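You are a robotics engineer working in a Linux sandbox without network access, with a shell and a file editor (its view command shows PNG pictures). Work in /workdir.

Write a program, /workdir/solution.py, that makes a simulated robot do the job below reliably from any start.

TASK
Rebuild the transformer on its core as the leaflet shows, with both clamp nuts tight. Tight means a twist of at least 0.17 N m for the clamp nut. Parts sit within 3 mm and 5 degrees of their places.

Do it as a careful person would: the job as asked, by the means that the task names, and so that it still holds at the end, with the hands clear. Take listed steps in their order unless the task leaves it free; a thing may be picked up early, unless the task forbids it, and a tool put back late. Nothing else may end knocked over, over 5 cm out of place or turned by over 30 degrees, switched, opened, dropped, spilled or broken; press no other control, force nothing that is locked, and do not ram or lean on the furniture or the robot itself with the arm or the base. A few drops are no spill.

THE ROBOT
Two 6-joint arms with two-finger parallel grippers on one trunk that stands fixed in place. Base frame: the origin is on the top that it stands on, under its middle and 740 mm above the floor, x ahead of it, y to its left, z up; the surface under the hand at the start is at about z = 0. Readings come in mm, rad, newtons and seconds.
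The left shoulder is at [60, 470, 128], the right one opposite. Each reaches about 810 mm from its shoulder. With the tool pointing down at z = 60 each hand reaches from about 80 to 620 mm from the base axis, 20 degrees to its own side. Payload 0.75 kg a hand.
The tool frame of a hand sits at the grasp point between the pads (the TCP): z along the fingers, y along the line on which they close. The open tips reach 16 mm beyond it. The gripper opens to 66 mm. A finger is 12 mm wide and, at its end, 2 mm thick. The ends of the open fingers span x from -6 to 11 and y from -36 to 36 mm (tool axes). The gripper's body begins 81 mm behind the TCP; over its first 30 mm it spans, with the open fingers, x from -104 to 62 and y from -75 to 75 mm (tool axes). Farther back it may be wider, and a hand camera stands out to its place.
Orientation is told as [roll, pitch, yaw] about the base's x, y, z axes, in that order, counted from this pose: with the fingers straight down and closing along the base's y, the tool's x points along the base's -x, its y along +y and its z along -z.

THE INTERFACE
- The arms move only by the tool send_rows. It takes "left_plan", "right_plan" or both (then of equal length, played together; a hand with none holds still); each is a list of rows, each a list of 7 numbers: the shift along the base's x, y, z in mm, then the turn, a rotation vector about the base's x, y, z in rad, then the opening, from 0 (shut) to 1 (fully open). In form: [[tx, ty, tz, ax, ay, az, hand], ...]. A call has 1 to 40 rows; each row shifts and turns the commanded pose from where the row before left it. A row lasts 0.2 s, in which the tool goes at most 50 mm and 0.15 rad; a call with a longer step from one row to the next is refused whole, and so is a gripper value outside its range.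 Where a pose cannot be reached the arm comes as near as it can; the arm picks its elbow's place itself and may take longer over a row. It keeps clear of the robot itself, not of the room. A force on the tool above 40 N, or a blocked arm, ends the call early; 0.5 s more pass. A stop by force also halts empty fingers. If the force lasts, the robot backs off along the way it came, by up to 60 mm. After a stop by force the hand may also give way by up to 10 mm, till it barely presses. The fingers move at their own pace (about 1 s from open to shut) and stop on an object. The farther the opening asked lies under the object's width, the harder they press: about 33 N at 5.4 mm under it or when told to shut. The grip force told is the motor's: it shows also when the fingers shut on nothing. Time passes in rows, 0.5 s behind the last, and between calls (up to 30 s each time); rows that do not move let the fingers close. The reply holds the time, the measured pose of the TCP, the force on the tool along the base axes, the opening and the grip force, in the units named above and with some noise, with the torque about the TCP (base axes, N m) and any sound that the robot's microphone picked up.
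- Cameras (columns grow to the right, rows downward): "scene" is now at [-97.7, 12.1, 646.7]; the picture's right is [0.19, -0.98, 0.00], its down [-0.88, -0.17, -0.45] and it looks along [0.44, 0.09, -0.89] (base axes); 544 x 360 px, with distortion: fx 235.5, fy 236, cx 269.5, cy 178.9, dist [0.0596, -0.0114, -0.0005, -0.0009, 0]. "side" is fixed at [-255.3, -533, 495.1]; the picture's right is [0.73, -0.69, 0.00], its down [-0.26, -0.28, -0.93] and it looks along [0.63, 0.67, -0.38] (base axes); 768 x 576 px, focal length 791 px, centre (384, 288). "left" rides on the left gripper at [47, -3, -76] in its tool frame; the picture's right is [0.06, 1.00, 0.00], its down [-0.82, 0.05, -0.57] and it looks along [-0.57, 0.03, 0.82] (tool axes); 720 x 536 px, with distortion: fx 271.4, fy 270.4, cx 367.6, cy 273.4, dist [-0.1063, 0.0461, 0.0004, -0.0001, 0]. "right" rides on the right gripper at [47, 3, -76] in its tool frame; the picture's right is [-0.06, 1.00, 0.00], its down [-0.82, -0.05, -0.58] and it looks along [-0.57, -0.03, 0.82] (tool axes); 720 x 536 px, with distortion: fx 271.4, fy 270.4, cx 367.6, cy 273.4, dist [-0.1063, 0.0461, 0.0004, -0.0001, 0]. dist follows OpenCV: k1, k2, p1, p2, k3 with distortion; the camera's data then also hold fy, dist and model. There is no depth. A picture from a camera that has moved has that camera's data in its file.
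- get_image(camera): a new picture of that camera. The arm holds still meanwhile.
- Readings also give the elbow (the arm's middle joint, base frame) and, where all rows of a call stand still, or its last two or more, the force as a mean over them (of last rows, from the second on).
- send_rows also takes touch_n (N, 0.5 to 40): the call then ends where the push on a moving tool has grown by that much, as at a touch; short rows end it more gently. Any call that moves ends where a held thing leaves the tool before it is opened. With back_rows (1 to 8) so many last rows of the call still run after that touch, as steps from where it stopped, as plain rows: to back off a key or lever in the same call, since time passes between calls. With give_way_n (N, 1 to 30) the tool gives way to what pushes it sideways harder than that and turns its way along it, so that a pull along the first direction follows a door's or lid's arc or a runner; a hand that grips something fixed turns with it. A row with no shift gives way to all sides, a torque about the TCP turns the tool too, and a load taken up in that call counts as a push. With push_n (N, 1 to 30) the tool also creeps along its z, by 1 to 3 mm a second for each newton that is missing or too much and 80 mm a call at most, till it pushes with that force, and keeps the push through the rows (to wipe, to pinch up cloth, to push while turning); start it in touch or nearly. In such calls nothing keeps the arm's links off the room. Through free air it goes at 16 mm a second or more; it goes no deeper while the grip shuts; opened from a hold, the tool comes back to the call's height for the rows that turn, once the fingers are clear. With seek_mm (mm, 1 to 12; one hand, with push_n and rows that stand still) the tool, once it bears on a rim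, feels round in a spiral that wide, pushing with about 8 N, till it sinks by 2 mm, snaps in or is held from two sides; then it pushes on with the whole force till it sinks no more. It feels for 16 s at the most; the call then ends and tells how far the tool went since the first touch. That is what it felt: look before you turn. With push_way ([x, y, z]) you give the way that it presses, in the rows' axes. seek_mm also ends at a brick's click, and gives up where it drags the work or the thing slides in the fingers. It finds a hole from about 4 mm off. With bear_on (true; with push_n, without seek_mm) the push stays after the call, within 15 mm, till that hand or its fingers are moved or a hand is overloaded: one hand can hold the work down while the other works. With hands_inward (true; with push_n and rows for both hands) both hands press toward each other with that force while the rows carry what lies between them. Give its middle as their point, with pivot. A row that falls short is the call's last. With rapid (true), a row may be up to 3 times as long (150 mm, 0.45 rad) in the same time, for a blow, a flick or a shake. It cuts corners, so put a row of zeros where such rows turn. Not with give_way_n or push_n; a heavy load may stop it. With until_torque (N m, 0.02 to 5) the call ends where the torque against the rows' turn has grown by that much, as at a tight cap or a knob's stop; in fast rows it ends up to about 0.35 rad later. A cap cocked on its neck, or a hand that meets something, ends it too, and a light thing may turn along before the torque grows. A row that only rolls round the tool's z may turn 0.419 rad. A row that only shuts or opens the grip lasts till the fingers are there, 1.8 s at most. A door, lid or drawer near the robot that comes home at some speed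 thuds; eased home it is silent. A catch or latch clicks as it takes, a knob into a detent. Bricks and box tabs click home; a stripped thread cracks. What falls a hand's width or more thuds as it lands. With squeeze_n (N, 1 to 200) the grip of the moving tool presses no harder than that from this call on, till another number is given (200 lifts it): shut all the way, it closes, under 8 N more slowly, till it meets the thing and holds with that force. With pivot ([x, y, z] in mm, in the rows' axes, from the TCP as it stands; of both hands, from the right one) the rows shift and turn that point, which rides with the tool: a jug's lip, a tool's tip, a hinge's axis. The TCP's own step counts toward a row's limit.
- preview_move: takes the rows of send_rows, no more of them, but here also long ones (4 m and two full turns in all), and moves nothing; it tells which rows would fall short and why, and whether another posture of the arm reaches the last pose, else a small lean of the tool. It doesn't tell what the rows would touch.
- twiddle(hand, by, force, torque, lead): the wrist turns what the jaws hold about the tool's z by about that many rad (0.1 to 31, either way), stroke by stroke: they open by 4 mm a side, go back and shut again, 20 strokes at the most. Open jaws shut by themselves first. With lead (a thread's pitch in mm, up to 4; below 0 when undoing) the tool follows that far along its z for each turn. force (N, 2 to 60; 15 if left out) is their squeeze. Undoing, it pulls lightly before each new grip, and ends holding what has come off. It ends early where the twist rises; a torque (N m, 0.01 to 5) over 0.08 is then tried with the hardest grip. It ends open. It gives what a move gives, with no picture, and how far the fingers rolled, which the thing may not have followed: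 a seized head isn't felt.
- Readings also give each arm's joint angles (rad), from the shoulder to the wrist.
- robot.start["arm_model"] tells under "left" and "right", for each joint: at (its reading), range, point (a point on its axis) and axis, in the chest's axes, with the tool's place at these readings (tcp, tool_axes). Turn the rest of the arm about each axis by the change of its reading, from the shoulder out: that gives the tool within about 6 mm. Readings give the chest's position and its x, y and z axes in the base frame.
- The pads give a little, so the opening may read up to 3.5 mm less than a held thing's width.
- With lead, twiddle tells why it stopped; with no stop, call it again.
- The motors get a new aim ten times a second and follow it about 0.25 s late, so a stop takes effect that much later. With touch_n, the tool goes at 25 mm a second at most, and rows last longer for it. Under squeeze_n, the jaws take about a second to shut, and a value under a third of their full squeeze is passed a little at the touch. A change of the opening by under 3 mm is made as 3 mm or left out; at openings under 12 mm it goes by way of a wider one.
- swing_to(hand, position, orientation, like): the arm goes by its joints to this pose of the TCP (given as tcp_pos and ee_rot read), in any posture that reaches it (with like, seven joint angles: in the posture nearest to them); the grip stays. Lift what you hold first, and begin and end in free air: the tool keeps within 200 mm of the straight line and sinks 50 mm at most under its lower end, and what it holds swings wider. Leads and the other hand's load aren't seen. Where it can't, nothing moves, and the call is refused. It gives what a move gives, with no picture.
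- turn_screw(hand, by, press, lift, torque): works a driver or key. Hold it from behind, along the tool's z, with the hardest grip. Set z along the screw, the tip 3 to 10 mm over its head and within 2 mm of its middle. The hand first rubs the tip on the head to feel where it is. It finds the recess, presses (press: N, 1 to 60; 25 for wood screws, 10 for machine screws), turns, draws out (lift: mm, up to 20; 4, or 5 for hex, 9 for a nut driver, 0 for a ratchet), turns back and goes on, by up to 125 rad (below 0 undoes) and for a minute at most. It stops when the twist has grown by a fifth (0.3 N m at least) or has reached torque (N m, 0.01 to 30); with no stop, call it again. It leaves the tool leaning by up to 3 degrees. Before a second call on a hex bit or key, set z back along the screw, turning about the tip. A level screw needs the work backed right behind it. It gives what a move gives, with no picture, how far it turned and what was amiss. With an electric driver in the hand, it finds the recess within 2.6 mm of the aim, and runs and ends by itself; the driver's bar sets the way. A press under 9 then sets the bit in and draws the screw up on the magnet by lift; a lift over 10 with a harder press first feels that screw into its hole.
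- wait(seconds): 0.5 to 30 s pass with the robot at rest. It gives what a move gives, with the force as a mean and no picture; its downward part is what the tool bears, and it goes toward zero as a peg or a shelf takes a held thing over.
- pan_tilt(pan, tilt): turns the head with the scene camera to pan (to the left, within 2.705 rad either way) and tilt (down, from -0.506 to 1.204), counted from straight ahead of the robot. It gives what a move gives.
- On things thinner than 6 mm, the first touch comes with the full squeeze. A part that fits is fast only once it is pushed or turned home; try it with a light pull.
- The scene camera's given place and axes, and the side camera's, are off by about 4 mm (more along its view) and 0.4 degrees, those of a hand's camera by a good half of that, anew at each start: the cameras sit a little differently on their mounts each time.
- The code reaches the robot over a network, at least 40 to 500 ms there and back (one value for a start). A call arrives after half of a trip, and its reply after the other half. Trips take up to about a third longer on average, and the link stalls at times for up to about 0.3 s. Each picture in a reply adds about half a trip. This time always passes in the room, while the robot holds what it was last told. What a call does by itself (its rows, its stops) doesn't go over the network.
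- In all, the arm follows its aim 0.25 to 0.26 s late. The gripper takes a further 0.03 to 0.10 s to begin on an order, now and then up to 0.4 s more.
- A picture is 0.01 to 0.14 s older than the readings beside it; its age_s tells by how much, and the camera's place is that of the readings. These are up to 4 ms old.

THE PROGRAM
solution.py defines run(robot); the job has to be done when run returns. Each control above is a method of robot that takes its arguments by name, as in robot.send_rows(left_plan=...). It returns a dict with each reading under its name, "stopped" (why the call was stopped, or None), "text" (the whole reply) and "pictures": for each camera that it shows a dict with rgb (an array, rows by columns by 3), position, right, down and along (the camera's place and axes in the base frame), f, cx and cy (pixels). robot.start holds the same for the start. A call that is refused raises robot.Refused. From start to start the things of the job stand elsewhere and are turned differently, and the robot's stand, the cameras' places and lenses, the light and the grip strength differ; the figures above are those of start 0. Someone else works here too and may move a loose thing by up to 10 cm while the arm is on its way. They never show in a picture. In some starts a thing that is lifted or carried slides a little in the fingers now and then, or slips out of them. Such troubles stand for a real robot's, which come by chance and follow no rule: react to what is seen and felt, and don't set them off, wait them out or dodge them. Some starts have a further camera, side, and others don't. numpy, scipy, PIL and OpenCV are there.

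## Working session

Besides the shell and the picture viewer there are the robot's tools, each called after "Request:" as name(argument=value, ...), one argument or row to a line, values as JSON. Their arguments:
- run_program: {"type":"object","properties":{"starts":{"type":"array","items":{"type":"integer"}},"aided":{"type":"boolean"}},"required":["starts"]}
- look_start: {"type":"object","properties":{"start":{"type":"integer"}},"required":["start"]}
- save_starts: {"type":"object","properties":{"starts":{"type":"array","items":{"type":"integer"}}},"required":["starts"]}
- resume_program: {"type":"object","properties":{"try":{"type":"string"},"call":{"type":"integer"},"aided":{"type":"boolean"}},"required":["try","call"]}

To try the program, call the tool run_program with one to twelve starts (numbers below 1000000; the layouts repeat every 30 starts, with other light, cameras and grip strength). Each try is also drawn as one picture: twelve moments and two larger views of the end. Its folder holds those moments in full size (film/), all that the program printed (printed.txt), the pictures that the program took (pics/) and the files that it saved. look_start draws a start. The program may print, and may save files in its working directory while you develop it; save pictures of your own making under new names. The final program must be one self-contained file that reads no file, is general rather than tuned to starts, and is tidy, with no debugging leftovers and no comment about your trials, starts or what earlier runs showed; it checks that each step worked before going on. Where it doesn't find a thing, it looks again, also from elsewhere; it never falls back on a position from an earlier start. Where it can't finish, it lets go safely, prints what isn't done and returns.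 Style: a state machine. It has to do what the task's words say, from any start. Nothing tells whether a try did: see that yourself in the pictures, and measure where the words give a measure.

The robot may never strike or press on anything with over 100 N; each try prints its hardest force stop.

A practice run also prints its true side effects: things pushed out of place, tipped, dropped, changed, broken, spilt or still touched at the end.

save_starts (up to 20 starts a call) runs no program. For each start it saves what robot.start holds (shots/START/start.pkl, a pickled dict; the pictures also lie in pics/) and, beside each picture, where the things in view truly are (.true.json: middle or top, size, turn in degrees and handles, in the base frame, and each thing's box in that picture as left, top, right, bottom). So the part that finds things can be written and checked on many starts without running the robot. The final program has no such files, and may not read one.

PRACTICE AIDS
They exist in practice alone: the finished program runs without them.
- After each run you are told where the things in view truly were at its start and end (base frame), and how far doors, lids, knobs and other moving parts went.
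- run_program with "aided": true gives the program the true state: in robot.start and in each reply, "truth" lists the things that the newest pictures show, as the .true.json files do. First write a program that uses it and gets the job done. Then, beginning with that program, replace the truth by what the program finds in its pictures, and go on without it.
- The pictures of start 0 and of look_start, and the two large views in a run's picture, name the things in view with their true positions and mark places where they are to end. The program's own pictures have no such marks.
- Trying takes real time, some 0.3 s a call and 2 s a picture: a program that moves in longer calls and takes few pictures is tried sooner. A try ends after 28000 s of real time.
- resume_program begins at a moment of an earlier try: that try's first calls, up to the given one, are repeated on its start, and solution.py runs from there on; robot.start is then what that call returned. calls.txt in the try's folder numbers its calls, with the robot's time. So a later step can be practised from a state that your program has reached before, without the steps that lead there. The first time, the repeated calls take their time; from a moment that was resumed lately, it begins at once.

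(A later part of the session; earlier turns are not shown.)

```bash
cd /workdir && cat src/c_fit.py src/c_zfind.py src/c_zscan.py
```

```text
# ---------------------------------------------------------------- fitting models to pictures

CHANNELS = np.array([[1 / 3, 1 / 3, 1 / 3], [1, 0, -1]])      # brightness and redness, from log colours
PIXEL_ORIGIN = -0.5                                           # the lens data count from a pixel's corner
EDGE_TRUST = 0.1                                              # neighbouring edge points err alike


class View:
    """A picture with its lens model; camera is its pose in the base frame."""

    def __init__(self, picture):
        self.rgb = cv2.GaussianBlur(np.asarray(picture["rgb"], np.float32), (0, 0), 0.6)
        self.focal = np.array([picture["f"], picture.get("fy", picture["f"])])
        self.centre = np.array([picture["cx"], picture["cy"]]) + PIXEL_ORIGIN
        self.dist = np.array(picture.get("dist", np.zeros(5)), float)
        u, _, v = np.linalg.svd(np.array([picture["right"], picture["down"], picture["along"]]).T)
        self.camera = pose(picture["position"], u @ v)
        self.size = np.array(self.rgb.shape[1::-1])
        self.distances = None

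    def distort(self, xy):
        k1, k2, p1, p2, k3 = self.dist
        x, y = xy[..., 0], xy[..., 1]
        r2 = np.minimum(x * x + y * y, 4.0)
        g = 1 + r2 * (k1 + r2 * (k2 + r2 * k3))
        return np.stack([x * g + 2 * p1 * x * y + p2 * (r2 + 2 * x * x),
                         y * g + p1 * (r2 + 2 * y * y) + 2 * p2 * x * y], -1)

    def project(self, points):
        local = apply(inverse(self.camera), points)
        return self.distort(local[..., :2] / np.maximum(local[..., 2:], 1.0)) * self.focal + self.centre

    def rays(self, pixels):
        seen = (np.asarray(pixels, float) - self.centre) / self.focal
        xy = seen.copy()
        for _ in range(12):
            xy += 0.9 * (seen - self.distort(xy))
        return unit(np.concatenate([xy, np.ones_like(xy[..., :1])], -1)) @ self.camera[:3, :3].T

    def inside(self, pixels, margin=4):
        return ((pixels > margin) & (pixels < self.size - 1 - margin)).all(-1)

    def colours(self, pixels):
        """Colours at a two-dimensional array of pixel places."""
        return cv2.remap(self.rgb, pixels.astype(np.float32), None, cv2.INTER_LINEAR,
                         borderMode=cv2.BORDER_REPLICATE)


class Outline:
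    """The edges of a posed shape that a view should show, given the other bodies round it."""

    def __init__(self, view, shape, T, others=()):
        eye = view.camera[:3, 3]
        edges = shape.edges
        sight = edges[:, :3] - apply(inverse(T), eye)
        front1, front2 = ((edges[:, k:k + 3] * sight).sum(1) < 0 for k in (6, 9))
        mark = edges[:, 12] > 0
        rounded = ((edges[:, 6:9] * edges[:, 9:12]).sum(1) > 0.8) & ~mark
        edges = edges[np.where(rounded, front1 != front2, front1 | front2)]
        points = apply(T, edges[:, :3])
        pixels = view.project(points)
        along = view.project(points + 0.5 * edges[:, 3:6] @ T[:3, :3].T) - pixels
        scale = view.focal[0] / norm(points - eye, axis=1)
        keep = view.inside(pixels) & (norm(along, axis=1) > 0.1 * scale)
        spread = 2 * shape.spacing * norm(along[keep], axis=1)
        edges, points, pixels, along = edges[keep], points[keep], pixels[keep], unit(along[keep])
        across = np.c_[-along[:, 1], along[:, 0]]
        bodies = [(shape, T), *others]
        distance = norm(points - eye, axis=1)
        keep = cast(bodies, eye, unit(points - eye))[0] > distance - 1.5
        (d1, m1, n1), (d2, m2, n2) = (cast(bodies, eye, view.rays(pixels + s * across)) for s in (-0.8, 0.8))
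        far1, far2 = np.minimum(d1, 1e4), np.minimum(d2, 1e4)
        keep &= (m1 != m2) | ((n1 * n2).sum(1) < 0.7) | (abs(far1 - far2) > 8) | (edges[:, 12] > 0)
        keep &= (np.minimum(d1, d2) > distance - 8) & (m1 != FINGER) & (m2 != FINGER)
        self.local, self.pixels = edges[keep, :3], pixels[keep]
        self.along, self.across = along[keep], across[keep]
        self.sides = np.c_[m1, m2][keep]
        self.mark = edges[keep, 12] > 0
        # sign tells which way the brightness (channel 0) or the redness (channel 1) must step, if known.
        before, after = self.sides.T
        self.channel = (REDNESS[before] != REDNESS[after]).astype(int)
        brightening = DARK[before] * (after == TABLE) - DARK[after] * (before == TABLE)
        self.sign = np.where(self.channel, np.sign(REDNESS[after] - REDNESS[before]), brightening)
        # Crowded points count less, and so do lower edges, which contact shadows blur.
        self.worth = np.minimum(1, spread[keep] / 2) * np.where(edges[keep, 11] < -0.5, 0.4, 1)

    def __len__(self):
        return len(self.local)

    def find(self, view, span, count=4):
        """Offsets and strengths of the best steps in colour across each edge point."""
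        offsets = np.arange(-span - 1, span + 1.1, 0.5)
        line = self.pixels[:, None] + offsets[:, None] * self.across[:, None]
        profile = sum(view.colours(line + s * self.along[:, None]) for s in (-1.5, 0, 1.5)) / 3
        step = profile[:, 2:] - profile[:, :-2]
        size = norm(step, axis=2)
        logs = np.log(profile + 15) @ CHANNELS.T
        way = np.take_along_axis(logs[:, 2:] - logs[:, :-2], self.channel[:, None, None], 2)[..., 0]
        way *= self.sign[:, None]
        before, middle, after = size[:, :-2], size[:, 1:-1], size[:, 2:]
        peaks = np.where((middle > before) & (middle >= after), middle, 0)
        place = offsets[2:-2] + 0.25 * (before - after) / np.minimum(before - 2 * middle + after, -1e-6)
        contrast = peaks / (norm(profile[:, 2:-2], axis=2) + 30)
        contrast = np.where(self.sign[:, None] != 0, np.maximum(way[:, 1:-1], 0) * (peaks > 0), contrast)
        best = np.argsort(-contrast, axis=1)[:, :count]
        contrast = np.take_along_axis(contrast, best, 1)
        typical = np.where(self.sign != 0, 0.08, 0.03)[:, None]
        strength = contrast ** 2 / (contrast ** 2 + typical ** 2)
        return np.take_along_axis(place, best, 1), strength


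class Fit:
    """A shape's pose fitted to a view. The pose moves by the twists in free, each with a unit prior."""

    def __init__(self, view, shape, T, free, others=(), attached=(), start=None, spans=(8, 4, 2.5)):
        self.amounts = np.zeros(len(free)) if start is None else np.array(start, float)
        self.score, self.count = 0.0, 0
        self.information = np.eye(len(free))
        for span in spans:
            self.pose = screw(self.amounts @ free) @ T
            self.outline = Outline(view, shape, self.pose, [*others, *((s, self.pose @ P) for s, P in attached)])
            if len(self.outline) < 12:
                self.score = 0.0
                return
            self.settle(view, free, span)
        self.pose = screw(self.amounts @ free) @ T

    def settle(self, view, free, span):
        """Match edge points softly to the steps found, tightening the match as the pose converges."""
        outline = self.outline
        place, strength = outline.find(view, span)
        points = apply(self.pose, outline.local)
        moved = points + 1e-2 * (free[:, None, :3] + np.cross(free[:, None, 3:], points))
        J = ((view.project(moved) - outline.pixels) * outline.across).sum(2).T / 1e-2
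        change = np.zeros(len(free))
        for sigma in np.geomspace(span / 2, max(0.6, span / 6), 8):
            error = place - (J @ change)[:, None]
            weight = strength * np.exp(-0.5 * (error / sigma) ** 2)
            weight *= outline.worth[:, None] / (weight.sum(1, keepdims=True) + 0.15)
            trust = EDGE_TRUST / sigma ** 2
            self.information = trust * (J.T * weight.sum(1)) @ J + np.eye(len(free))
            change += np.linalg.solve(self.information,
                                      trust * J.T @ (weight * error).sum(1) - self.amounts - change)
        self.amounts = self.amounts + change
        error = place - (J @ change)[:, None]
        self.support = (strength * np.exp(-0.5 * (error / 0.8) ** 2)).max(1)
        self.score, self.count = float(np.average(self.support, weights=outline.worth)), outline.worth.sum()


def edge_distances(view, wanted=True):
    """For each channel and 16 directions, each pixel's distance to the nearest step up in that direction."""
    logs = np.log(cv2.GaussianBlur(view.rgb, (0, 0), 0.9) + 15) @ CHANNELS.T.astype(np.float32)
    maps = []
    for image, threshold in zip(cv2.split(logs), (130, 250)):
        dx, dy = (np.int16(cv2.Sobel(image, cv2.CV_32F, *d) * 1000) for d in ((1, 0), (0, 1)))
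        edges = (cv2.Canny(dx, dy, threshold / 2, threshold, L2gradient=True) > 0) & wanted
        angle = np.arctan2(dy, dx)
        maps.append([cv2.distanceTransform(np.uint8(~(edges & (abs(wrap(angle - k * math.pi / 8)) < 0.33))),
                                           cv2.DIST_L2, 3) for k in range(16)])
    return np.array(maps)


def search(view, shape, T, free, others=(), attached=(), tries=3):
    """The best Fit over the whole prior: a swarm of poses is annealed, and its best few are refined."""
    outline = Outline(view, shape, T, [*others, *((s, T @ P) for s, P in attached)])
    if len(outline) < 12:
        return Fit(view, shape, T, free, others, attached)
    if view.distances is None:
        view.distances = edge_distances(view)
    random = np.random.default_rng(len(outline))
    weight = np.where(outline.sign != 0, 1.0, 0.3) * outline.worth
    chosen = random.choice(len(outline), min(len(outline), 140), replace=False, p=weight / weight.sum())
    points, sign, channel = apply(T, outline.local[chosen]), outline.sign[chosen], outline.channel[chosen]
    ahead = view.rays(outline.pixels[chosen] + outline.along[chosen])
    ahead = view.camera[:3, 3] + ahead * norm(points - view.camera[:3, 3], axis=1, keepdims=True)

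    def rate(swarm, blur):
        twists = swarm @ free
        v, w = twists[:, :3], twists[:, 3:]
        turn = Rotation.from_rotvec(w).as_matrix().transpose(0, 2, 1)
        shift = (v + np.cross(w, v) / 2 + np.cross(w, np.cross(w, v)) / 6)[:, None]
        pixels = view.project(points @ turn + shift)
        along = view.project(ahead @ turn + shift) - pixels
        way = np.rint(np.arctan2(along[..., 0], -along[..., 1]) * 8 / math.pi).astype(int)
        u, r = np.clip(np.rint(pixels), 0, view.size - 1).astype(int).transpose(2, 0, 1)
        distance = np.minimum(np.where(sign >= 0, view.distances[channel, way % 16, r, u], 99),
                              np.where(sign <= 0, view.distances[channel, (way + 8) % 16, r, u], 99))
        match = np.where(view.inside(pixels), 1 / (1 + (distance / blur) ** 2), 0.25)
        return np.average(match, 1, weight[chosen]) - 0.003 * (swarm ** 2).sum(1)

    moved = points + 1e-2 * (free[:, None, :3] + np.cross(free[:, None, 3:], points))
    J = (view.project(moved) - view.project(points)).reshape(len(free), -1) / 1e-2
    metric = J @ J.T / len(points)
    swarm = random.normal(size=(3000, len(free))) * 1.2
    swarm[0] = 0
    for blur in (6, 4, 3, 2, 1.5):
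        parents = swarm[np.argsort(-rate(swarm, blur))[:40]]
        spread = np.linalg.cholesky(np.linalg.inv(metric / (0.5 * blur) ** 2 + 4 * np.eye(len(free))))
        swarm = np.vstack([parents, np.repeat(parents, 15, 0) + random.normal(size=(600, len(free))) @ spread.T])
    starts = []
    for a in swarm[np.argsort(-rate(swarm, 1.5))[:200]]:
        if len(starts) < tries and all((a - b) @ metric @ (a - b) > 9 for b in starts):
            starts.append(a)
    fits = [Fit(view, shape, T, free, others, attached, a, spans=(5, 3, 2.5)) for a in starts]
    merit = lambda fit: fit.score - 0.002 * fit.amounts @ fit.amounts
    if shape.repeat is not None:            # a stripe may have been taken for the edge
        best = max(fits, key=merit)
        step = np.linalg.solve(metric + np.eye(len(free)), J @ (
            view.project(points + best.pose[:3, :3] @ shape.repeat) - view.project(points)).ravel() / len(points))
        fits += [Fit(view, shape, T, free, others, attached, best.amounts + side * step, (3, 2.5)) for side in (1, -1)]
    return max(fits, key=merit)


# ---------------------------------------------------------------- finding things on the table

CELL = 2.5
GRID = np.stack(np.meshgrid(np.arange(-30, 720, CELL), np.arange(-480, 480, CELL)), -1)
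HEIGHTS = {"core": 6, "bare winding": 19, "taped winding": 19, "yoke": 16, "clamp bar": 10, "shunt": 9, "nut": 14}


def fill_hull(image, points):
    cv2.fillConvexPoly(image, cv2.convexHull(np.int32(np.rint(points * 16))), 1, shift=4)


class Survey:
    """What a view shows of the table, redrawn from straight above at any height."""

    def __init__(self, view, bodies):
        self.view, self.bodies = view, list(bodies)
        self.layers = {}
        logs, seen = self.layer(0), self.seen(0)
        self.table = np.median(logs[seen], axis=0) if seen.any() else np.zeros(2)
        level = np.uint8(np.clip(np.where(seen, logs[..., 0], self.table[0]) * 40, 0, 255))
        self.brightness = cv2.GaussianBlur(cv2.medianBlur(level, 101) / 40, (0, 0), 3)

    def layer(self, z):
        if z not in self.layers:
            pixels, eye = self.view.project(np.dstack([GRID, np.full(GRID.shape[:2], z)])), self.view.camera[:3, 3]
            usable = self.view.inside(pixels) & (norm(GRID - eye[:2], axis=2) < 1.75 * eye[2])
            self.layers[z] = np.log(self.view.colours(pixels) + 8) @ CHANNELS.T, usable
        return self.layers[z][0]

    def seen(self, z):
        """Where the layer at this height is in the picture and not hidden by a known body."""
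        eye = self.view.camera[:3, 3]
        hidden = np.zeros(GRID.shape[:2], np.uint8)
        for shape, T in self.bodies:
            for _, _, corners in shape.solids:
                sight = apply(T, corners) - eye
                shadow = eye + sight * (z - eye[2]) / np.minimum(sight[:, 2:], -10)
                fill_hull(hidden, (shadow[:, :2] - GRID[0, 0]) / CELL)
        return self.layers[z][1] & (cv2.dilate(hidden, np.ones((5, 5))) == 0)

    def evidence(self, kind):
        """How much each cell looks like this kind's footprint, both at its foot and at its top."""
        maps = []
        for z in (0, HEIGHTS[kind]):
            logs = self.layer(z)
            darker, redder = self.brightness - logs[..., 0], logs[..., 1] - self.table[1]
            maps.append({"bare winding": redder - 0.15, "taped winding": -redder - 0.3,
                         "clamp bar": np.minimum(np.hypot(darker, 1.5 * redder), 0.3),
                         "core": np.minimum(darker, 0.45) - 0.15}.get(kind, darker))
        seen = np.float32(self.seen(0) & self.seen(HEIGHTS[kind]))
        return np.float32(np.maximum(np.minimum(*maps), 0)) * seen, seen

    def match(self, kind):
        """For each cell, the best correlation with the footprint over all turns, and that turn."""
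        evidence, seen = self.evidence(kind)
        half = int(norm(SHAPES[kind].corners()[:, :2], axis=1).max() / CELL) + 6
        yaws = np.linspace(0, math.pi, 1 if kind == "nut" else max(16, half), endpoint=False)
        scores = []
        for yaw in yaws:
            fine = np.zeros((4 * (2 * half + 1),) * 2, np.float32)
            for _, _, corners in SHAPES[kind].solids:
                fill_hull(fine, (apply(flat_pose(0, 0, yaw), corners)[:, :2] / CELL + half) * 4 + 1.5)
            footprint = cv2.resize(fine, None, fx=0.25, fy=0.25, interpolation=cv2.INTER_AREA)
            window = np.float32(cv2.GaussianBlur(footprint, (0, 0), 2) > 0.03)
            footprint = cv2.GaussianBlur(footprint, (0, 0), 0.8) * window
            total = lambda image, kernel: cv2.filter2D(image, -1, kernel, borderType=cv2.BORDER_CONSTANT)
            count = total(seen, window) + 1
            e, f = total(evidence, window) / count, total(seen, footprint) / count
            ee, ff = total(evidence ** 2, window) / count, total(seen, footprint ** 2) / count
            correlation = (total(evidence, footprint) / count - e * f) / np.sqrt(
                (abs(ee - e * e) + 0.03 ** 2) * (abs(ff - f * f) + 0.002))
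            scores.append(correlation * np.sqrt(abs(f) * count / footprint.sum()))
        return np.max(scores, 0), yaws[np.argmax(scores, 0)]

    def find(self, kinds, least_scores):
        """Places (kind, x, y, yaw, score) for the listed kinds: the large ones first, each hiding its cells."""
        found = []
        groups = (("bare winding", "taped winding"), ("core",), ("yoke", "clamp bar"), ("shunt", "nut"))
        for group, least in zip(groups, least_scores):
            wanted = [kind for kind in kinds if kind in group]
            matches = {kind: self.match(kind) for kind in set(wanted)}
            while wanted:
                kind = max(wanted, key=lambda k: matches[k][0].max())
                wanted.remove(kind)
                score, yaw = matches[kind]
                cell = np.unravel_index(score.argmax(), score.shape)
                if score[cell] < least:
                    continue
                found.append((kind, *GRID[cell], yaw[cell], score[cell]))
                T = flat_pose(*found[-1][1:4])
                self.bodies.append((SHAPES[kind], T))
                size = abs(SHAPES[kind].corners()[:, :2]).max(0) + 12
                taken = (abs((GRID - T[:2, 3]) @ T[:2, :2]) < size).all(-1)
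                for score, _ in matches.values():
                    score[taken] = 0
        return found


def find_leaflet(view):
    """The leaflet's pose: along its edges the paper is less red than what lies round it."""
    redness = np.log(view.rgb + 8) @ CHANNELS[1]
    paper = np.clip(np.median(redness) - redness, -0.05, 0.12)
    edge = [(y, 0, 0, 1) for y in np.linspace(-195, 195, 20)]
    edge += [(side * 210, h, -side, 0) for side in (1, -1) for h in np.linspace(20, 170, 10)]
    edge = np.array(edge)
    best = np.array([520.0, 0, 0])
    for step, counts in ((16, (15, 20, 4)), (6, (3, 3, 3)), (3, (2, 2, 2))):
        axes = [np.arange(-n, n + 1) * s for n, s in zip(counts, (step, step, step / 200))]
        places = best + np.stack(np.meshgrid(*axes), -1).reshape(-1, 3)
        turn, scores = np.exp(1j * places[:, 2:]), 0
        for inward in (1, -1):
            y, h = (edge[:, :2] + inward * (step + 3) * edge[:, 2:]).T
            level = (0.454 * h + 1j * y) * turn + places[:, :1] + 1j * places[:, 1:2]
            pixels = view.project(np.dstack([level.real, level.imag, 0.891 * h + 0 * level.real]))
            u, r = np.clip(np.rint(pixels), 0, view.size - 1).astype(int).transpose(2, 0, 1)
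            scores = scores + inward * paper[r, u].mean(1)
        best = places[scores.argmax()]
    return flat_pose(*best)


# ---------------------------------------------------------------- finding a part that may lie in any way

SCAN_REACH, SCAN_BLURS = 120, (5, 3, 1.5)


class Surplus:
    """The edges in a view that the known bodies don't account for; the first body is the fingers."""

    def __init__(self, view, bodies):
        self.view, self.bodies = view, bodies
        pixels = np.stack(np.meshgrid(*(np.arange(0, n, 4) + 1.5 for n in view.size)), -1)
        depth = cast(bodies, view.camera[:3, 3], view.rays(pixels.reshape(-1, 2)))[0]
        self.depth = depth.reshape(pixels.shape[:2])
        known = np.zeros(view.rgb.shape[:2], np.uint8)
        for body in bodies[1:]:
            outline = Outline(view, *body, [other for other in bodies if other is not body])
            strokes = outline.pixels[:, None] + outline.along[:, None] * [[-3], [3]]
            cv2.polylines(known, np.int32(np.rint(strokes)), False, 1, 3)
        distances = edge_distances(view, known == 0).reshape(4, 8, *known.shape).min(0)
        self.matches = {}                   # by blur and direction: how much nearer to an edge than is usual there
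        for blur in SCAN_BLURS:
            nearness = 1 / (1 + (distances / blur) ** 2)
            self.matches[blur] = nearness - [cv2.blur(image, (int(10 + 6 * blur),) * 2) for image in nearness]

    def rate(self, edges, turns, places, blur):
        """For each pose, how well the view bears out those of these edge points that it should show."""
        view, eye, back = self.view, self.view.camera[:3, 3], turns.transpose(0, 2, 1)
        points = edges[:, :3] @ back + places[:, None]
        pixels = view.project(points)
        along = view.project(points + edges[:, 3:6] @ back) - pixels
        way = np.rint(np.arctan2(along[..., 0], -along[..., 1]) * 8 / math.pi).astype(int) % 8
        u, r = np.clip(np.rint(pixels), 0, view.size - 1).astype(int).transpose(2, 0, 1)
        sight = edges[:, :3] - (eye - places)[:, None] @ turns
        facing = np.minimum((sight * edges[:, 6:9]).sum(2), (sight * edges[:, 9:12]).sum(2)) < 0
        shown = facing & view.inside(pixels) & (norm(sight, axis=2) < self.depth[r // 4, u // 4] + 5)
        return (self.matches[blur][way, r, u] * shown).mean(1)


def resting_poses(shape, place, bodies, random, count=45000):
    """Turns and middles of a shape that is put down at random round a place and left to tip over."""
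    cells = np.stack(np.meshgrid(*[np.arange(-SCAN_REACH - 90, SCAN_REACH + 91, 2)] * 2, indexing="ij"), -1)
    eye = np.array([*place, 1e4])
    rays = unit(np.c_[cells.reshape(-1, 2), np.full(cells.size // 2, -eye[2])])
    relief = np.maximum(eye[2] + cast(bodies, eye, rays)[0] * rays[:, 2], 0).reshape(cells.shape[:2])
    points = random.permutation(shape.creases)[:90, :3] - shape.middle
    offsets = random.uniform(-SCAN_REACH, SCAN_REACH, (count, 1, 2))

    def height(turns):
        turned = points @ turns.transpose(0, 2, 1)
        i, j = np.rint((turned[..., :2] + offsets - cells[0, 0]) / 2).astype(int).transpose(2, 0, 1)
        return (relief[i, j] - turned[..., 2]).max(1)

    turns = Rotation.from_quat(random.normal(size=(count, 4))).as_matrix()
    heights = height(turns)
    for step in np.geomspace(0.7, 0.04, 20):
        tipped = Rotation.from_rotvec(random.normal(size=(count, 3)) * (step, step, 0)).as_matrix() @ turns
        lower = height(tipped)
        turns[lower < heights] = tipped[lower < heights]
        heights = np.minimum(heights, lower)
    return turns, np.c_[offsets[:, 0] + place, heights]


def nearest_lie(kind, T):
    """For a pose of a kind's first lie, the lie and pose that tell of the same body with the least tilt."""
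    shape = SHAPES[next(iter(LIES[kind]))]
    alike = np.outer(np.arange(72), UP * math.pi / 36) if kind == "nut" else [LEVEL, *np.eye(3) * math.pi]
    poses = [T @ pose(shape.middle, rotation(turn)) @ pose(-shape.middle) for turn in alike]
    return max(((lie, P @ inverse(shape.tipped(turn))) for lie, turn in LIES[kind].items() for P in poses),
               key=lambda option: option[1][2, 2])


def scan(surpluses, kind, place, bodies):
    """(merit, lie, pose) for the way of resting round a place that the views bear out best."""
    shape, random = SHAPES[next(iter(LIES[kind]))], np.random.default_rng(len(bodies))
    creases = random.permutation(shape.creases) - np.r_[shape.middle, np.zeros(10)]
    levers = norm(np.cross(np.eye(3)[:, None], creases[:, :3]), axis=2).max(1)

    def rate(turns, places, blur, count=90):
        return np.mean([surplus.rate(creases[:count], turns, places, blur) for surplus in surpluses], 0)

    turns, places = resting_poses(shape, place, bodies, random)
    ratings = rate(turns, places, SCAN_BLURS[0], 40)
    for blur, count in zip(SCAN_BLURS, (600, 100, 24)):
        best = np.argsort(-ratings)[:count]
        turns, places = turns[best], places[best]
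        ratings = rate(turns, places, blur)
        for step in blur * np.geomspace(0.6, 0.15, 3000 // count + 10):
            moves = step * random.normal(size=(count, 6))
            tried = turns @ Rotation.from_rotvec(moves[:, 3:] / levers).as_matrix(), places + moves[:, :3]
            rated = rate(*tried, blur)
            better = rated > ratings
            turns[better], places[better], ratings[better] = tried[0][better], tried[1][better], rated[better]
    found = []
    for k in np.argsort(-ratings)[:6]:
        lie, T = nearest_lie(kind, pose(places[k], turns[k]) @ pose(-shape.middle))
        found.append((ratings[k] * agreement(surpluses, SHAPES[lie], T)[0], lie, T))
    return max(found, key=lambda option: option[0])


def agreement(surpluses, shape, T, errors=(0.6, 0.6, 0.6, 1, 1, 1)):
    """The mean score and the mean pose of a shape's fits, near this pose, to all views."""
    free = freedoms(T, errors)
    fits = [Fit(surplus.view, shape, T, free, surplus.bodies, spans=(4, 2.5)) for surplus in surpluses]
    weights = np.array([fit.score * fit.count for fit in fits])
    amounts = np.average([fit.amounts for fit in fits], 0, weights + 1e-6)
    return weights.sum() / (sum(fit.count for fit in fits) + 20), screw(amounts @ free) @ T
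```

```bash
cd /workdir && cat src/d_chain.py src/e_arm.py src/f_world.py
```

```text
# ---------------------------------------------------------------- the arms

def turn_between(axis, u, v):
    """The angle about an axis that takes the direction u to v."""
    return math.atan2(axis @ np.cross(u, v), u @ v - (axis @ u) * (axis @ v))


class Chain:
    """Forward and inverse kinematics of one six-joint arm with a spherical wrist."""

    def __init__(self, model, chest):
        real = [i for i, axis in enumerate(model["axis"]) if any(axis)]
        self.at, self.range = np.array(model["at"])[real], np.array(model["range"])[real]
        self.axes = unit(np.array(model["axis"])[real])
        self.points = np.array(model["point"])[real] + chest
        u, _, v = np.linalg.svd(np.array(model["tool_axes"]).T)
        self.tool = pose(np.array(model["tcp"]) + chest, u @ v)
        self.shoulder = self.points[1]

    def links(self, q):
        """The rigid motion of each link from the model's posture."""
        moves = [np.eye(4)]
        for axis, point, angle in zip(self.axes, self.points, q - self.at):
            R = rotation(axis * angle)
            moves.append(moves[-1] @ pose(point - R @ point, R))
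        return moves[1:]

    def forward(self, q):
        return self.links(q)[-1] @ self.tool

    def twists(self, q):
        """Each joint's twist in the base frame."""
        moves = self.links(q)
        axes = np.array([T[:3, :3] @ a for T, a in zip(moves, self.axes)])
        points = np.array([apply(T, p) for T, p in zip(moves, self.points)])
        return np.c_[np.cross(points, axes), axes]

    def jacobian(self, q):
        """How the joints shift the TCP and turn the tool."""
        twists = self.twists(q)
        return np.c_[twists[:, :3] + np.cross(twists[:, 3:], self.forward(q)[:3, 3]), twists[:, 3:]].T

    def wrist(self, T):
        return apply(T @ inverse(self.tool), self.points[4])

    def solve(self, T):
        """Joint angles for a tool pose, elbow up; the arm is left stretched for a pose out of reach."""
        a, (_, shoulder, elbow, _, wrist, _) = self.axes, self.points
        upper, fore, goal = elbow - shoulder, wrist - elbow, self.wrist(T) - shoulder
        t0 = turn_between(a[0], upper + fore, goal)
        bend = turn_between(a[2], upper, fore)
        cosine = (goal @ goal - upper @ upper - fore @ fore) / (2 * norm(upper) * norm(fore))
        t2 = math.copysign(math.acos(np.clip(cosine, -1, 1)), bend) - bend
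        t1 = turn_between(a[1], upper + rotation(a[2] * t2) @ fore, rotation(-a[0] * t0) @ goal)
        arm = rotation(a[0] * t0) @ rotation(a[1] * t1) @ rotation(a[2] * t2)
        rest = arm.T @ T[:3, :3] @ self.tool[:3, :3].T
        bend = turn_between(a[4], a[3], a[5])
        t4 = math.copysign(math.acos(np.clip(a[3] @ rest @ a[5], -1, 1)), bend) - bend
        t3 = turn_between(a[3], rotation(a[4] * t4) @ a[5], rest @ a[5])
        t5 = turn_between(a[5], a[4], (rotation(a[3] * t3) @ rotation(a[4] * t4)).T @ rest @ a[4])
        return wrap(self.at + (t0, t1, t2, t3, t4, t5))


class Trouble(Exception):
    """A step didn't work."""


class Belief:
    """A Kalman filter over the arms' calibration errors and the places of the things on the table."""

    def __init__(self):
        self.mean, self.covariance = np.zeros(0), np.zeros((0, 0))

    def add(self, values, sigmas):
        index = np.arange(len(values)) + len(self.mean)
        self.mean = np.pad(self.mean, (0, len(values)))
        self.covariance = np.pad(self.covariance, (0, len(values)))
        self.reset(index, values, sigmas)
        return index

    def reset(self, index, values, sigmas):
        self.mean[index] = values
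        self.covariance[index] = self.covariance[:, index] = 0
        self.covariance[index, index] = np.square(sigmas)

    def derive(self, index, values, sigmas, source, slopes):
        """Start variables afresh whose errors also follow, by these slopes, those of the source variables."""
        self.reset(index, values, sigmas)
        shared = slopes @ self.covariance[source]
        self.covariance[index] += shared
        self.covariance[:, index] += shared.T
        self.covariance[np.ix_(index, index)] += shared[:, source] @ slopes.T

    def loosen(self, index, sigmas):
        self.covariance[index, index] += np.square(sigmas)

    def spread(self, index, twists, noise):
        """Six twists that span what the given variables and the noise leave open."""
        S = twists.T @ self.covariance[np.ix_(index, index)] @ twists + noise.T @ noise
        return np.linalg.cholesky(S).T

    def update(self, index, twists, free, fit):
        """Take in a Fit that was made along the twists of spread."""
        gain = self.covariance[:, index] @ twists @ np.linalg.inv(free)
        change = gain @ fit.amounts
        self.mean += change
        self.covariance -= gain @ (np.eye(6) - np.linalg.inv(fit.information)) @ gain.T
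        self.covariance += np.diag((0.03 * change) ** 2)


JOINT_ERRORS = np.array([25, 12, 20, 45, 35, 30]) / 1000
MOUNT_ERRORS = (2.2, 2.2, 3.0, 0.25, 0.25, 0.25)
PICTURE_NOISE = (0.4, 0.4, 0.4, 0.12, 0.12, 0.12)
READING_WEIGHTS = 1 / np.array([0.08] * 3 + [0.0006] * 9)
ROW_TURN = 0.13
TRIM_LIMIT = np.array([20, 50, 60, 25, 45, 40]) / 1000
LEAST_STRETCH, EASY_STRETCH, FULL_STRETCH = 200, 555, 597       # from the shoulder to the wrist
EASY_MOMENT, MOST_MOMENT = 10.8, 11.4       # N m that the shoulder has to lift
MOST_OVERHANG = 95                          # a wall may stand close beside the robot
SHOULDER_STIFFNESS = 180000                 # N mm for each rad
FINE_JOINTS = [0, 1, 4]                     # waist, shoulder and wrist pitch


class Arm:
    """One arm with its camera. Poses are true ones: the calibration errors are taken out."""

    def __init__(self, robot, side, belief):
        start = robot.start
        self.robot, self.side, self.belief = robot, side, belief
        self.chain = Chain(start["arm_model"][side], np.array(start["chest position"]))
        self.roll_sign = np.sign(self.chain.axes[5] @ self.chain.tool[:3, 2])
        self.index = belief.add(np.zeros(12), [*JOINT_ERRORS, *np.ones(6)])
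        self.way = np.zeros(6)              # the way each joint last turned, against its friction
        self.free_trim = np.zeros(6)        # the trim with nothing in the hand
        self.grip = 1.0
        self.width = None                   # of the thing that it holds
        self.calibrated = False
        self.read(start)
        self.aim = pose(self.chain.forward(self.q + self.lag(self.q))[:3, 3], DOWN)
        self.given_mount = inverse(self.chain.forward(self.q)) @ View(start["pictures"][side]).camera

    def read(self, reply):
        """Blend the coarse joint angles with the finer reading of the tool's pose."""
        get = lambda name: np.array(reply[f"{self.side}_{name}"], float)
        q = np.delete(get("joint angles"), 2)
        told = pose(get("tcp_pos"), Rotation.from_euler("xyz", get("ee_rot")).as_matrix() @ DOWN)
        rows = np.vstack([self.chain.jacobian(q), np.eye(6)]) * READING_WEIGHTS[:, None]
        error = np.r_[difference(told, self.chain.forward(q)), np.zeros(6)] * READING_WEIGHTS
        self.q = q + np.linalg.lstsq(rows, error, rcond=None)[0]
        self.opening, self.reply = float(get("opening")), reply
        self.push, self.twist = get("force")[2], -get("wrist_torque") @ told[:3, 2]

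    @property
    def offsets(self):
        return self.belief.mean[self.index[:6]]

    @property
    def tool(self):
        return self.chain.forward(self.q + self.offsets)

    @property
    def mount(self):
        return self.given_mount @ screw(self.belief.mean[self.index[6:]] @ freedoms(np.eye(4), MOUNT_ERRORS))

    @property
    def camera(self):
        return self.tool @ self.mount

    def joints_for(self, T):
        return self.chain.solve(T) - self.offsets

    @property
    def camera_twists(self):
        """How each calibration error moves the camera."""
        return np.vstack([self.chain.twists(self.q + self.offsets), freedoms(self.camera, MOUNT_ERRORS)])

    def stretch(self, T):
        return norm(self.chain.wrist(T) - self.chain.shoulder)

    def overhang(self, T):
        """How far the back of the upper arm swings out sideways beyond the shoulder."""
        if norm((self.chain.wrist(T) - self.chain.shoulder)[:2]) > 330:
            return 0.0
        waist, shoulder = self.chain.solve(T)[:2]
        return (25 - 300 * math.sin(shoulder)) * math.sin(waist) + 20 * math.cos(waist)

    def strain(self, T, weight=0.0):
        """Zero for an easy pose, about one at the end of the arm's reach or strength, infinite beyond."""
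        wrist, tool = self.chain.wrist(T) - self.chain.shoulder, T[:3, 3] - self.chain.shoulder
        stretch, moment = norm(wrist), (13.2 * norm(wrist[:2]) + (3.4 + weight) * norm(tool[:2])) / 1000
        if not LEAST_STRETCH < stretch < FULL_STRETCH or moment > MOST_MOMENT or self.overhang(T) > MOST_OVERHANG:
            return math.inf
        q, spare = self.joints_for(T), np.array([0.15] * 5 + [0.15 + 0.5 * lean_of(T)])
        if (q < self.chain.range[:, 0] + spare).any() or (q > self.chain.range[:, 1] - spare).any() or q[4] < 0.4:
            return math.inf
        return ((max(0, stretch - EASY_STRETCH) / (FULL_STRETCH - EASY_STRETCH)) ** 2
                + (max(0, moment - EASY_MOMENT) / (MOST_MOMENT - EASY_MOMENT)) ** 2 + 0.01 * q[5] ** 2)

    def within_reach(self, T):
        """The pose, leaned about the TCP if the arm is too short for it, too bent, or has no room behind it."""
        axis = unit(np.cross(T[:3, 3] - self.chain.shoulder, UP))
        for _ in range(120):
            too_bent = lean_of(T) > 0.3 and self.chain.solve(T)[4] > self.chain.range[4, 1] - 0.1
            outward = int(too_bent or self.stretch(T) > FULL_STRETCH) - int(self.overhang(T) > MOST_OVERHANG)
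            if not outward or lean_of(T) > 1.2:
                break
            T = pose(T[:3, 3], rotation(0.01 * outward * axis) @ T[:3, :3])
        return T

    def view(self):
        view = View(self.robot.get_image(camera=self.side)["pictures"][self.side])
        view.camera = self.camera
        return view

    def lag(self, q):
        """How far each joint's aim has to lead it, against gravity and friction."""
        reach = norm((self.chain.wrist(self.chain.forward(q)) - self.chain.shoulder)[:2])
        sag = np.array([0, 3.3 - reach / 26, -3 - reach / 37, 0, 0, 0])
        friction = np.array([1.5, reach / 40, 6, 1.5, 2.5, 1.5])
        return (sag + self.way * friction) / 1000

    @property
    def trim(self):
        """How much more the aim leads the joints now than lag expects."""
        return np.clip(self.chain.solve(self.aim) - self.q - self.lag(self.q), -TRIM_LIMIT, TRIM_LIMIT)

    def send(self, aims, rest=1, row_turn=0.149, **options):
        """Command these poses in turn, and rest for some rows. Gives True at the stop that the options ask for."""
        rows = []
        for last, aim in zip([self.aim, *aims], aims):
            step = difference(aim, last)
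            count = math.ceil(max(norm(step[:3]) / 49, norm(step[3:]) / row_turn, 1))
            rows += [step / count] * count
        rows += [np.zeros(6)] * rest
        for k in range(0, len(rows), 40):
            plan = [[*map(float, row), self.grip] for row in rows[k:k + 40]]
            self.read(self.robot.send_rows(**{f"{self.side}_plan": plan}, **options))
            self.aim = reduce(stepped, rows[k:k + 40], self.aim)
            stopped, fell_short = self.reply["stopped"] or "", "out of reach" in self.reply["text"]
            if stopped or fell_short:
                self.way[:] = 0
                self.aim = self.chain.forward(self.q + self.lag(self.q))
            if self.width and ("left the tool" in stopped or self.opening < self.width - 4.5):
                self.width = None
                raise Trouble("the part slipped out of the fingers")
            if "grew" in stopped:
                return True
            if stopped:
                raise Trouble(f"the {self.side} hand met something")
            if fell_short:
                break
        return False

    def follow(self, path):
        """Go through joint postures, taking up each joint's play where it turns back."""
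        trim, aims = self.trim, []
        for last, q in zip([self.q, *path], path):
            self.way = np.where(abs(q - last) > 0.001, np.sign(q - last), self.way)
            aims.append(self.chain.forward(q + self.lag(q) + trim))
        self.send(aims)

    def line(self, start, goal, pace):
        """Poses from one to another, swinging round the shoulder; the wrist rolls within its range."""
        ends, centre = [], self.chain.shoulder * (1, 1, 0)
        for T in (start, goal):
            lean = np.cross(-UP, T[:3, 2])
            lean = unit(lean) * math.acos(np.clip(-T[2, 2], -1, 1))
            yaw = yaw_of(rotation(-lean) @ T[:3, :3] @ DOWN)
            x, y, z = T[:3, 3] - centre
            rolled = math.atan2(*(self.chain.wrist(T) - centre)[1::-1]) - self.roll_sign * self.chain.solve(T)[5]
            ends.append(np.r_[math.hypot(x, y), z, math.atan2(y, x), lean[:2], rolled + wrap(yaw - rolled)])
        a, b = ends
        length = math.hypot(*(b - a)[:2], (b - a)[2] * max(a[0], b[0]))
        count = math.ceil(max(length / pace, norm(b[3:] - a[3:]) / ROW_TURN, 1))
        return [self.within_reach(tool_pose(centre + (r * math.cos(w), r * math.sin(w), z), yaw, lean))
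                for r, z, w, *lean, yaw in np.linspace(a, b, count + 1)[1:]]

    def move(self, *goals, pace=30):
        """Go through the goals, with a halt at each corner."""
        poses = []
        for start, goal in zip([self.tool, *goals], goals):
            poses += poses[-1:] + self.line(start, goal, pace)
        self.follow([self.joints_for(T) for T in poses])

    def relax(self):
        """Stop pressing on anything."""
        self.way[:] = 0
        self.send([self.chain.forward(self.q + self.lag(self.q) + self.free_trim)])

    @property
    def rolled(self):
        """The angle of the wrist's last joint, counted about the tool's z."""
        return self.roll_sign * self.q[5]

    def roll(self, angle, pace=0.4, rest=2, **options):
        angles = np.linspace(0, angle, math.ceil(abs(angle) / pace) + 1)[1:]
        return self.send([self.aim @ flat_pose(0, 0, part) for part in angles], rest, 0.41, **options)

    def nudge(self, goal, point, tolerance, height_tolerance=1.2, tries=14):
        """Bring a point in the tool's frame to its goal, with one joint for each direction."""
        for attempt in range(tries):
            here = apply(self.tool, point)
            twists = self.chain.twists(self.q + self.offsets)[FINE_JOINTS]
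            J = (twists[:, :3] + np.cross(twists[:, 3:], here)).T
            turns = np.linalg.solve(J, apply(goal, point) - here)
            across, down, outward = turns * norm(J, axis=0)
            slack = tolerance * (1 + attempt / tries)
            wanted = np.array([abs(across) > slack, abs(down) > height_tolerance, abs(outward) > slack])
            if not wanted.any():
                return True
            q = self.q.copy()
            q[FINE_JOINTS] += turns * wanted * (0.8, 0.6, 0.8)
            self.follow([q])
        return False

    def dip(self, depth):
        """Lower the tool by the shoulder alone, which leaves it in line; gives how far it sank."""
        before = self.tool[2, 3]
        step = np.eye(6)[1] * depth / norm((self.tool[:3, 3] - self.chain.shoulder)[:2])
        self.follow([self.q + step * share for share in (0.5, 1)])
        return before - self.tool[2, 3]

    def sink(self, remaining, steer=lambda: None):
        """Lower the hand in small steps till nothing remains or it rests on something."""
        backlog = 0.0
        while remaining() > 0 and backlog < (4 if self.push > 5 else 8):
            steer()
            backlog = max(0.0, backlog + 2.2 - 1.15 * self.dip(2.2))

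    def press(self, force):
        """Bear down by the shoulder alone, which doesn't make the fingertips skid."""
        reach = norm((self.tool[:3, 3] - self.chain.shoulder)[:2])
        for _ in range(7):
            if self.push > force - 2:
                break
            turn = np.eye(6)[1] * min(force - self.push, 10) * reach / SHOULDER_STIFFNESS
            self.send([self.chain.forward(self.chain.solve(self.aim) + share * turn) for share in (0.5, 1)], 3)

    def open(self, width):
        self.grip, self.width = width / 66, None
        self.send([], 2)

    def close(self, width):
        """Shut the fingers; gives True if they hold a thing of this width."""
        self.grip, self.free_trim = 0.0, self.trim
        self.send([], 2)
        self.width = width if -3.5 < self.opening - width < 2 else None
        return self.width is not None


# ---------------------------------------------------------------- what is known of the table

KINDS = ("leaflet", "core", "bare winding", "taped winding", "yoke", "clamp bar", "shunt", "shunt")
THREAD_LENGTH = 6.0                         # from where a nut takes hold of its stud down to the bar
HEAD_ERRORS = (4, 4, 6, 0.4, 0.4, 0.4)
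GOOD_FIT = {"core": 0.45, "bare winding": 0.4, "taped winding": 0.4, "yoke": 0.27, "clamp bar": 0.42,
            "shunt": 0.33, "nut": 0.3}


class Thing:
    """A thing lies on the table, or it rides on a carrier: a hand or the core."""

    def __init__(self, kind, belief):
        self.kind, self.belief = kind, belief
        self.lie = kind                     # the name of its shape as it lies now
        self.index = belief.add(np.array([400, 0, 0]), np.ones(3))
        self.found = False
        self.doubts = 0                     # times in a row that it was not where it was looked for
        self.inspected = False              # seen from close by where it lies now
        self.fallen = False                 # it isn't known which side is up
        self.carrier, self.riding = None, None
        self.seat = None

    @property
    def shape(self):
        return SHAPES[self.lie]

    @property
    def pose(self):
        if self.carrier is None:
            return flat_pose(*self.belief.mean[self.index])
        return (self.carrier.tool if isinstance(self.carrier, Arm) else self.carrier.pose) @ self.riding

    def lay(self, place, sigmas, source, twists, ray=UP):
        """It lies at this place, as told by a camera or a hand whose errors move it by these twists."""
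        shifts = twists[:, :3] + np.cross(twists[:, 3:], (*place[:2], 0))
        shifts -= np.outer(shifts[:, 2], ray / ray[2])
        self.belief.derive(self.index, place, sigmas, source, np.c_[shifts[:, :2], twists[:, 5]].T)
        self.found, self.inspected, self.carrier = True, False, None

    def stir(self, size=1.0):
        """It may have been pushed a little."""
        self.belief.loosen(self.index, size * np.array([0.6, 0.6, 0.01]))

    def lose(self, fallen=False):
        """It isn't where it was thought to be; that place is kept as the first one to search."""
        self.belief.reset(self.index, (*self.pose[:2, 3], yaw_of(self.pose)), np.ones(3))
        self.found, self.carrier, self.seat = False, None, None
        self.doubts += 1
        self.fallen = self.kind != "core" and (fallen or self.doubts > 1)


class Nut(Thing):
    def __init__(self, belief):
        super().__init__("nut", belief)
        self.gap = THREAD_LENGTH            # how far it still has to go down its stud
        self.tight = False
        self.tries = 0

    @property
    def on_stud(self):
        """Its pose on the core."""
        return pose((self.seat.x, 0, self.seat.z + self.gap))

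    @property
    def is_high(self):
        return self.gap > 0.7


class World:
    """The arms and the things, kept up to date from the pictures."""

    def __init__(self, robot):
        self.robot, self.belief = robot, Belief()
        self.arms = [Arm(robot, side, self.belief) for side in ("left", "right")]
        self.head = self.belief.add(np.zeros(6), np.ones(6))
        self.stand = stand_shape([arm.chain.shoulder for arm in self.arms])
        self.leaflet, self.core, *self.parts = (Thing(kind, self.belief) for kind in KINDS)
        self.nuts = [Nut(self.belief), Nut(self.belief)]
        self.parts += self.nuts
        for arm in self.arms:
            self.sight_fingers(arm, View(robot.start["pictures"][arm.side]))

    def bodies(self, without=()):
        things = (self.leaflet, self.core, *self.parts)
        placed = [thing for thing in things if thing.found and (thing.carrier is not self.core or self.core.found)]
        return [(thing.shape, thing.pose) for thing in placed if thing not in without]

    def obstacles(self, without=()):
        return np.vstack([self.stand.cloud, *(apply(T, shape.cloud) for shape, T in self.bodies(without))])

    def loose(self):
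        return [thing for thing in (self.core, *self.parts) if thing.carrier is None]

    def missing(self):
        return [thing for thing in self.loose() if not thing.found]

    def riders(self, carrier):
        return [part for part in self.parts if part.carrier is carrier]

    def load(self, arm):
        return next(iter(self.riders(arm)), None)

    def survey_from_head(self):
        view = View(self.robot.get_image(camera="scene")["pictures"]["scene"])
        twists = freedoms(view.camera, HEAD_ERRORS)
        view.camera = screw(self.belief.mean[self.head] @ twists) @ view.camera
        T = find_leaflet(view)
        self.leaflet.lay((*T[:2, 3], yaw_of(T)), (4, 4, 0.02), self.head, twists, T[:3, 3] - view.camera[:3, 3])
        sought = [thing for thing in self.loose() if (thing is not self.core if thing.found else thing.doubts < 3)]
        self.survey(view, sought, self.head, twists, [], (0.6, 0.6, 0.6, 0.6))

    def survey_from_hand(self, arm, view):
        fingers = (finger_shape(arm.opening), arm.tool)
        self.survey(view, self.missing(), arm.index, arm.camera_twists, [fingers], (0.7, 0.7, 0.7, 0.85))

    def survey(self, view, sought, source, twists, hands, least_scores):
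        """Look for things over the whole view; those still near their known places are left as they are."""
        bodies = [(self.stand, np.eye(4)), *hands, *self.bodies(sought)]
        places = Survey(view, bodies).find([thing.kind for thing in sought], least_scores)
        gap = lambda thing, place: norm(thing.pose[:2, 3] - place[1:3]) if thing.found else 500
        pairs = [(thing, place) for thing in sought for place in places if place[0] == thing.kind]
        while pairs:
            thing, place = min(pairs, key=lambda pair: gap(*pair))
            pairs = [pair for pair in pairs if pair[0] is not thing and pair[1] is not place]
            if gap(thing, place) > 12:
                thing.lay(place[1:4], (3, 3, 0.08), source, twists, (*place[1:3], 0) - view.camera[:3, 3])

    def sight_fingers(self, arm, view):
        """The fingers in the hand's own picture tell how its camera is mounted."""
        view.camera = arm.camera
        index, twists = arm.index[6:], -arm.camera_twists[6:]
        free = self.belief.spread(index, twists, freedoms(view.camera, (0.3, 0.3, 0.3, 0.05, 0.05, 0.05)))
        fit = search(view, finger_edges(), arm.tool, free)
        if fit.score > 0.6:
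            self.belief.update(index, twists, free, fit)

    def screens(self, arm, without):
        """The bodies that may hide a thing from a hand's camera."""
        near = [(shape, T) for shape, T in self.bodies(without) if norm(T[:2, 3] - arm.tool[:2, 3]) < 300]
        return [(finger_shape(arm.opening), arm.tool), *near]

    def sight(self, arm, view, thing, least=None):
        """Fit a thing that stands on the table. Gives its pose as this arm has it here, or None."""
        T = thing.pose
        index = np.r_[arm.index, thing.index]
        twists = np.vstack([-arm.camera_twists, freedoms(pose(T[:3, 3]), (1, 1, 0, 0, 0, math.degrees(1)))])
        free = self.belief.spread(index, twists, freedoms(view.camera, PICTURE_NOISE))
        riders = self.riders(thing)
        screens, attached = self.screens(arm, [thing, *riders]), [(part.shape, part.riding) for part in riders]
        fit = search(view, thing.shape, T, free, screens, attached)
        if "winding" in thing.kind and not thing.inspected:
            turned = search(view, thing.shape, T @ flat_pose(0, 0, math.pi / 2), free, screens)
            if turned.score > fit.score:
                fit = turned
                self.belief.mean[thing.index[2]] += math.pi / 2
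        if fit.score < (least or GOOD_FIT[thing.kind]) or fit.count < 25:
            return None
        seen = inverse(view.camera) @ fit.pose
        self.belief.update(index, twists, free, fit)
        view.camera = arm.camera
        return view.camera @ seen

    def sight_core(self, arm, view):
        """Like sight; a poor fit is tried again with room for a push."""
        seen = self.sight(arm, view, self.core, 0.6)
        if seen is None:
            self.core.stir(8)
            seen = self.sight(arm, view, self.core)
        return seen

    def fit_near(self, arm, view, part, T, free):
        return search(view, part.shape, T, free, self.screens(arm, [part]))

    def sight_near(self, arm, view, part, T, free, least=None):
        """Fit a part that is off the table near this pose. Gives its pose, or None."""
        fit = self.fit_near(arm, view, part, T, free)
        return fit.pose if fit.score > (least or GOOD_FIT[part.kind]) and fit.count > 15 else None

    def weigh_lies(self, arm, view, part, guesses):
        """Fit each guess (merit, lie, pose) at how a fallen part lies to one more view; with none, begin them."""
        sigmas = (1, 1, 0.4, 0, 0, 2) if guesses else (6, 6, 0, 0, 0, 15)
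        guesses = guesses or [(0, lie, part.pose @ flat_pose(0, 0, turn * QUARTER / 2)) for lie in SHAPES
                              if lie.startswith(part.kind) for turn in range(8 if lie == "nut on edge" else 1)]
        weighed = []
        for merit, lie, T in guesses:
            fit = search(view, SHAPES[lie], T, freedoms(T, sigmas), self.screens(arm, [part]))
            weighed.append((merit + fit.score - 0.004 * fit.amounts @ fit.amounts, lie, fit.pose))
        return sorted(weighed, key=lambda guess: -guess[0])[:5]
```

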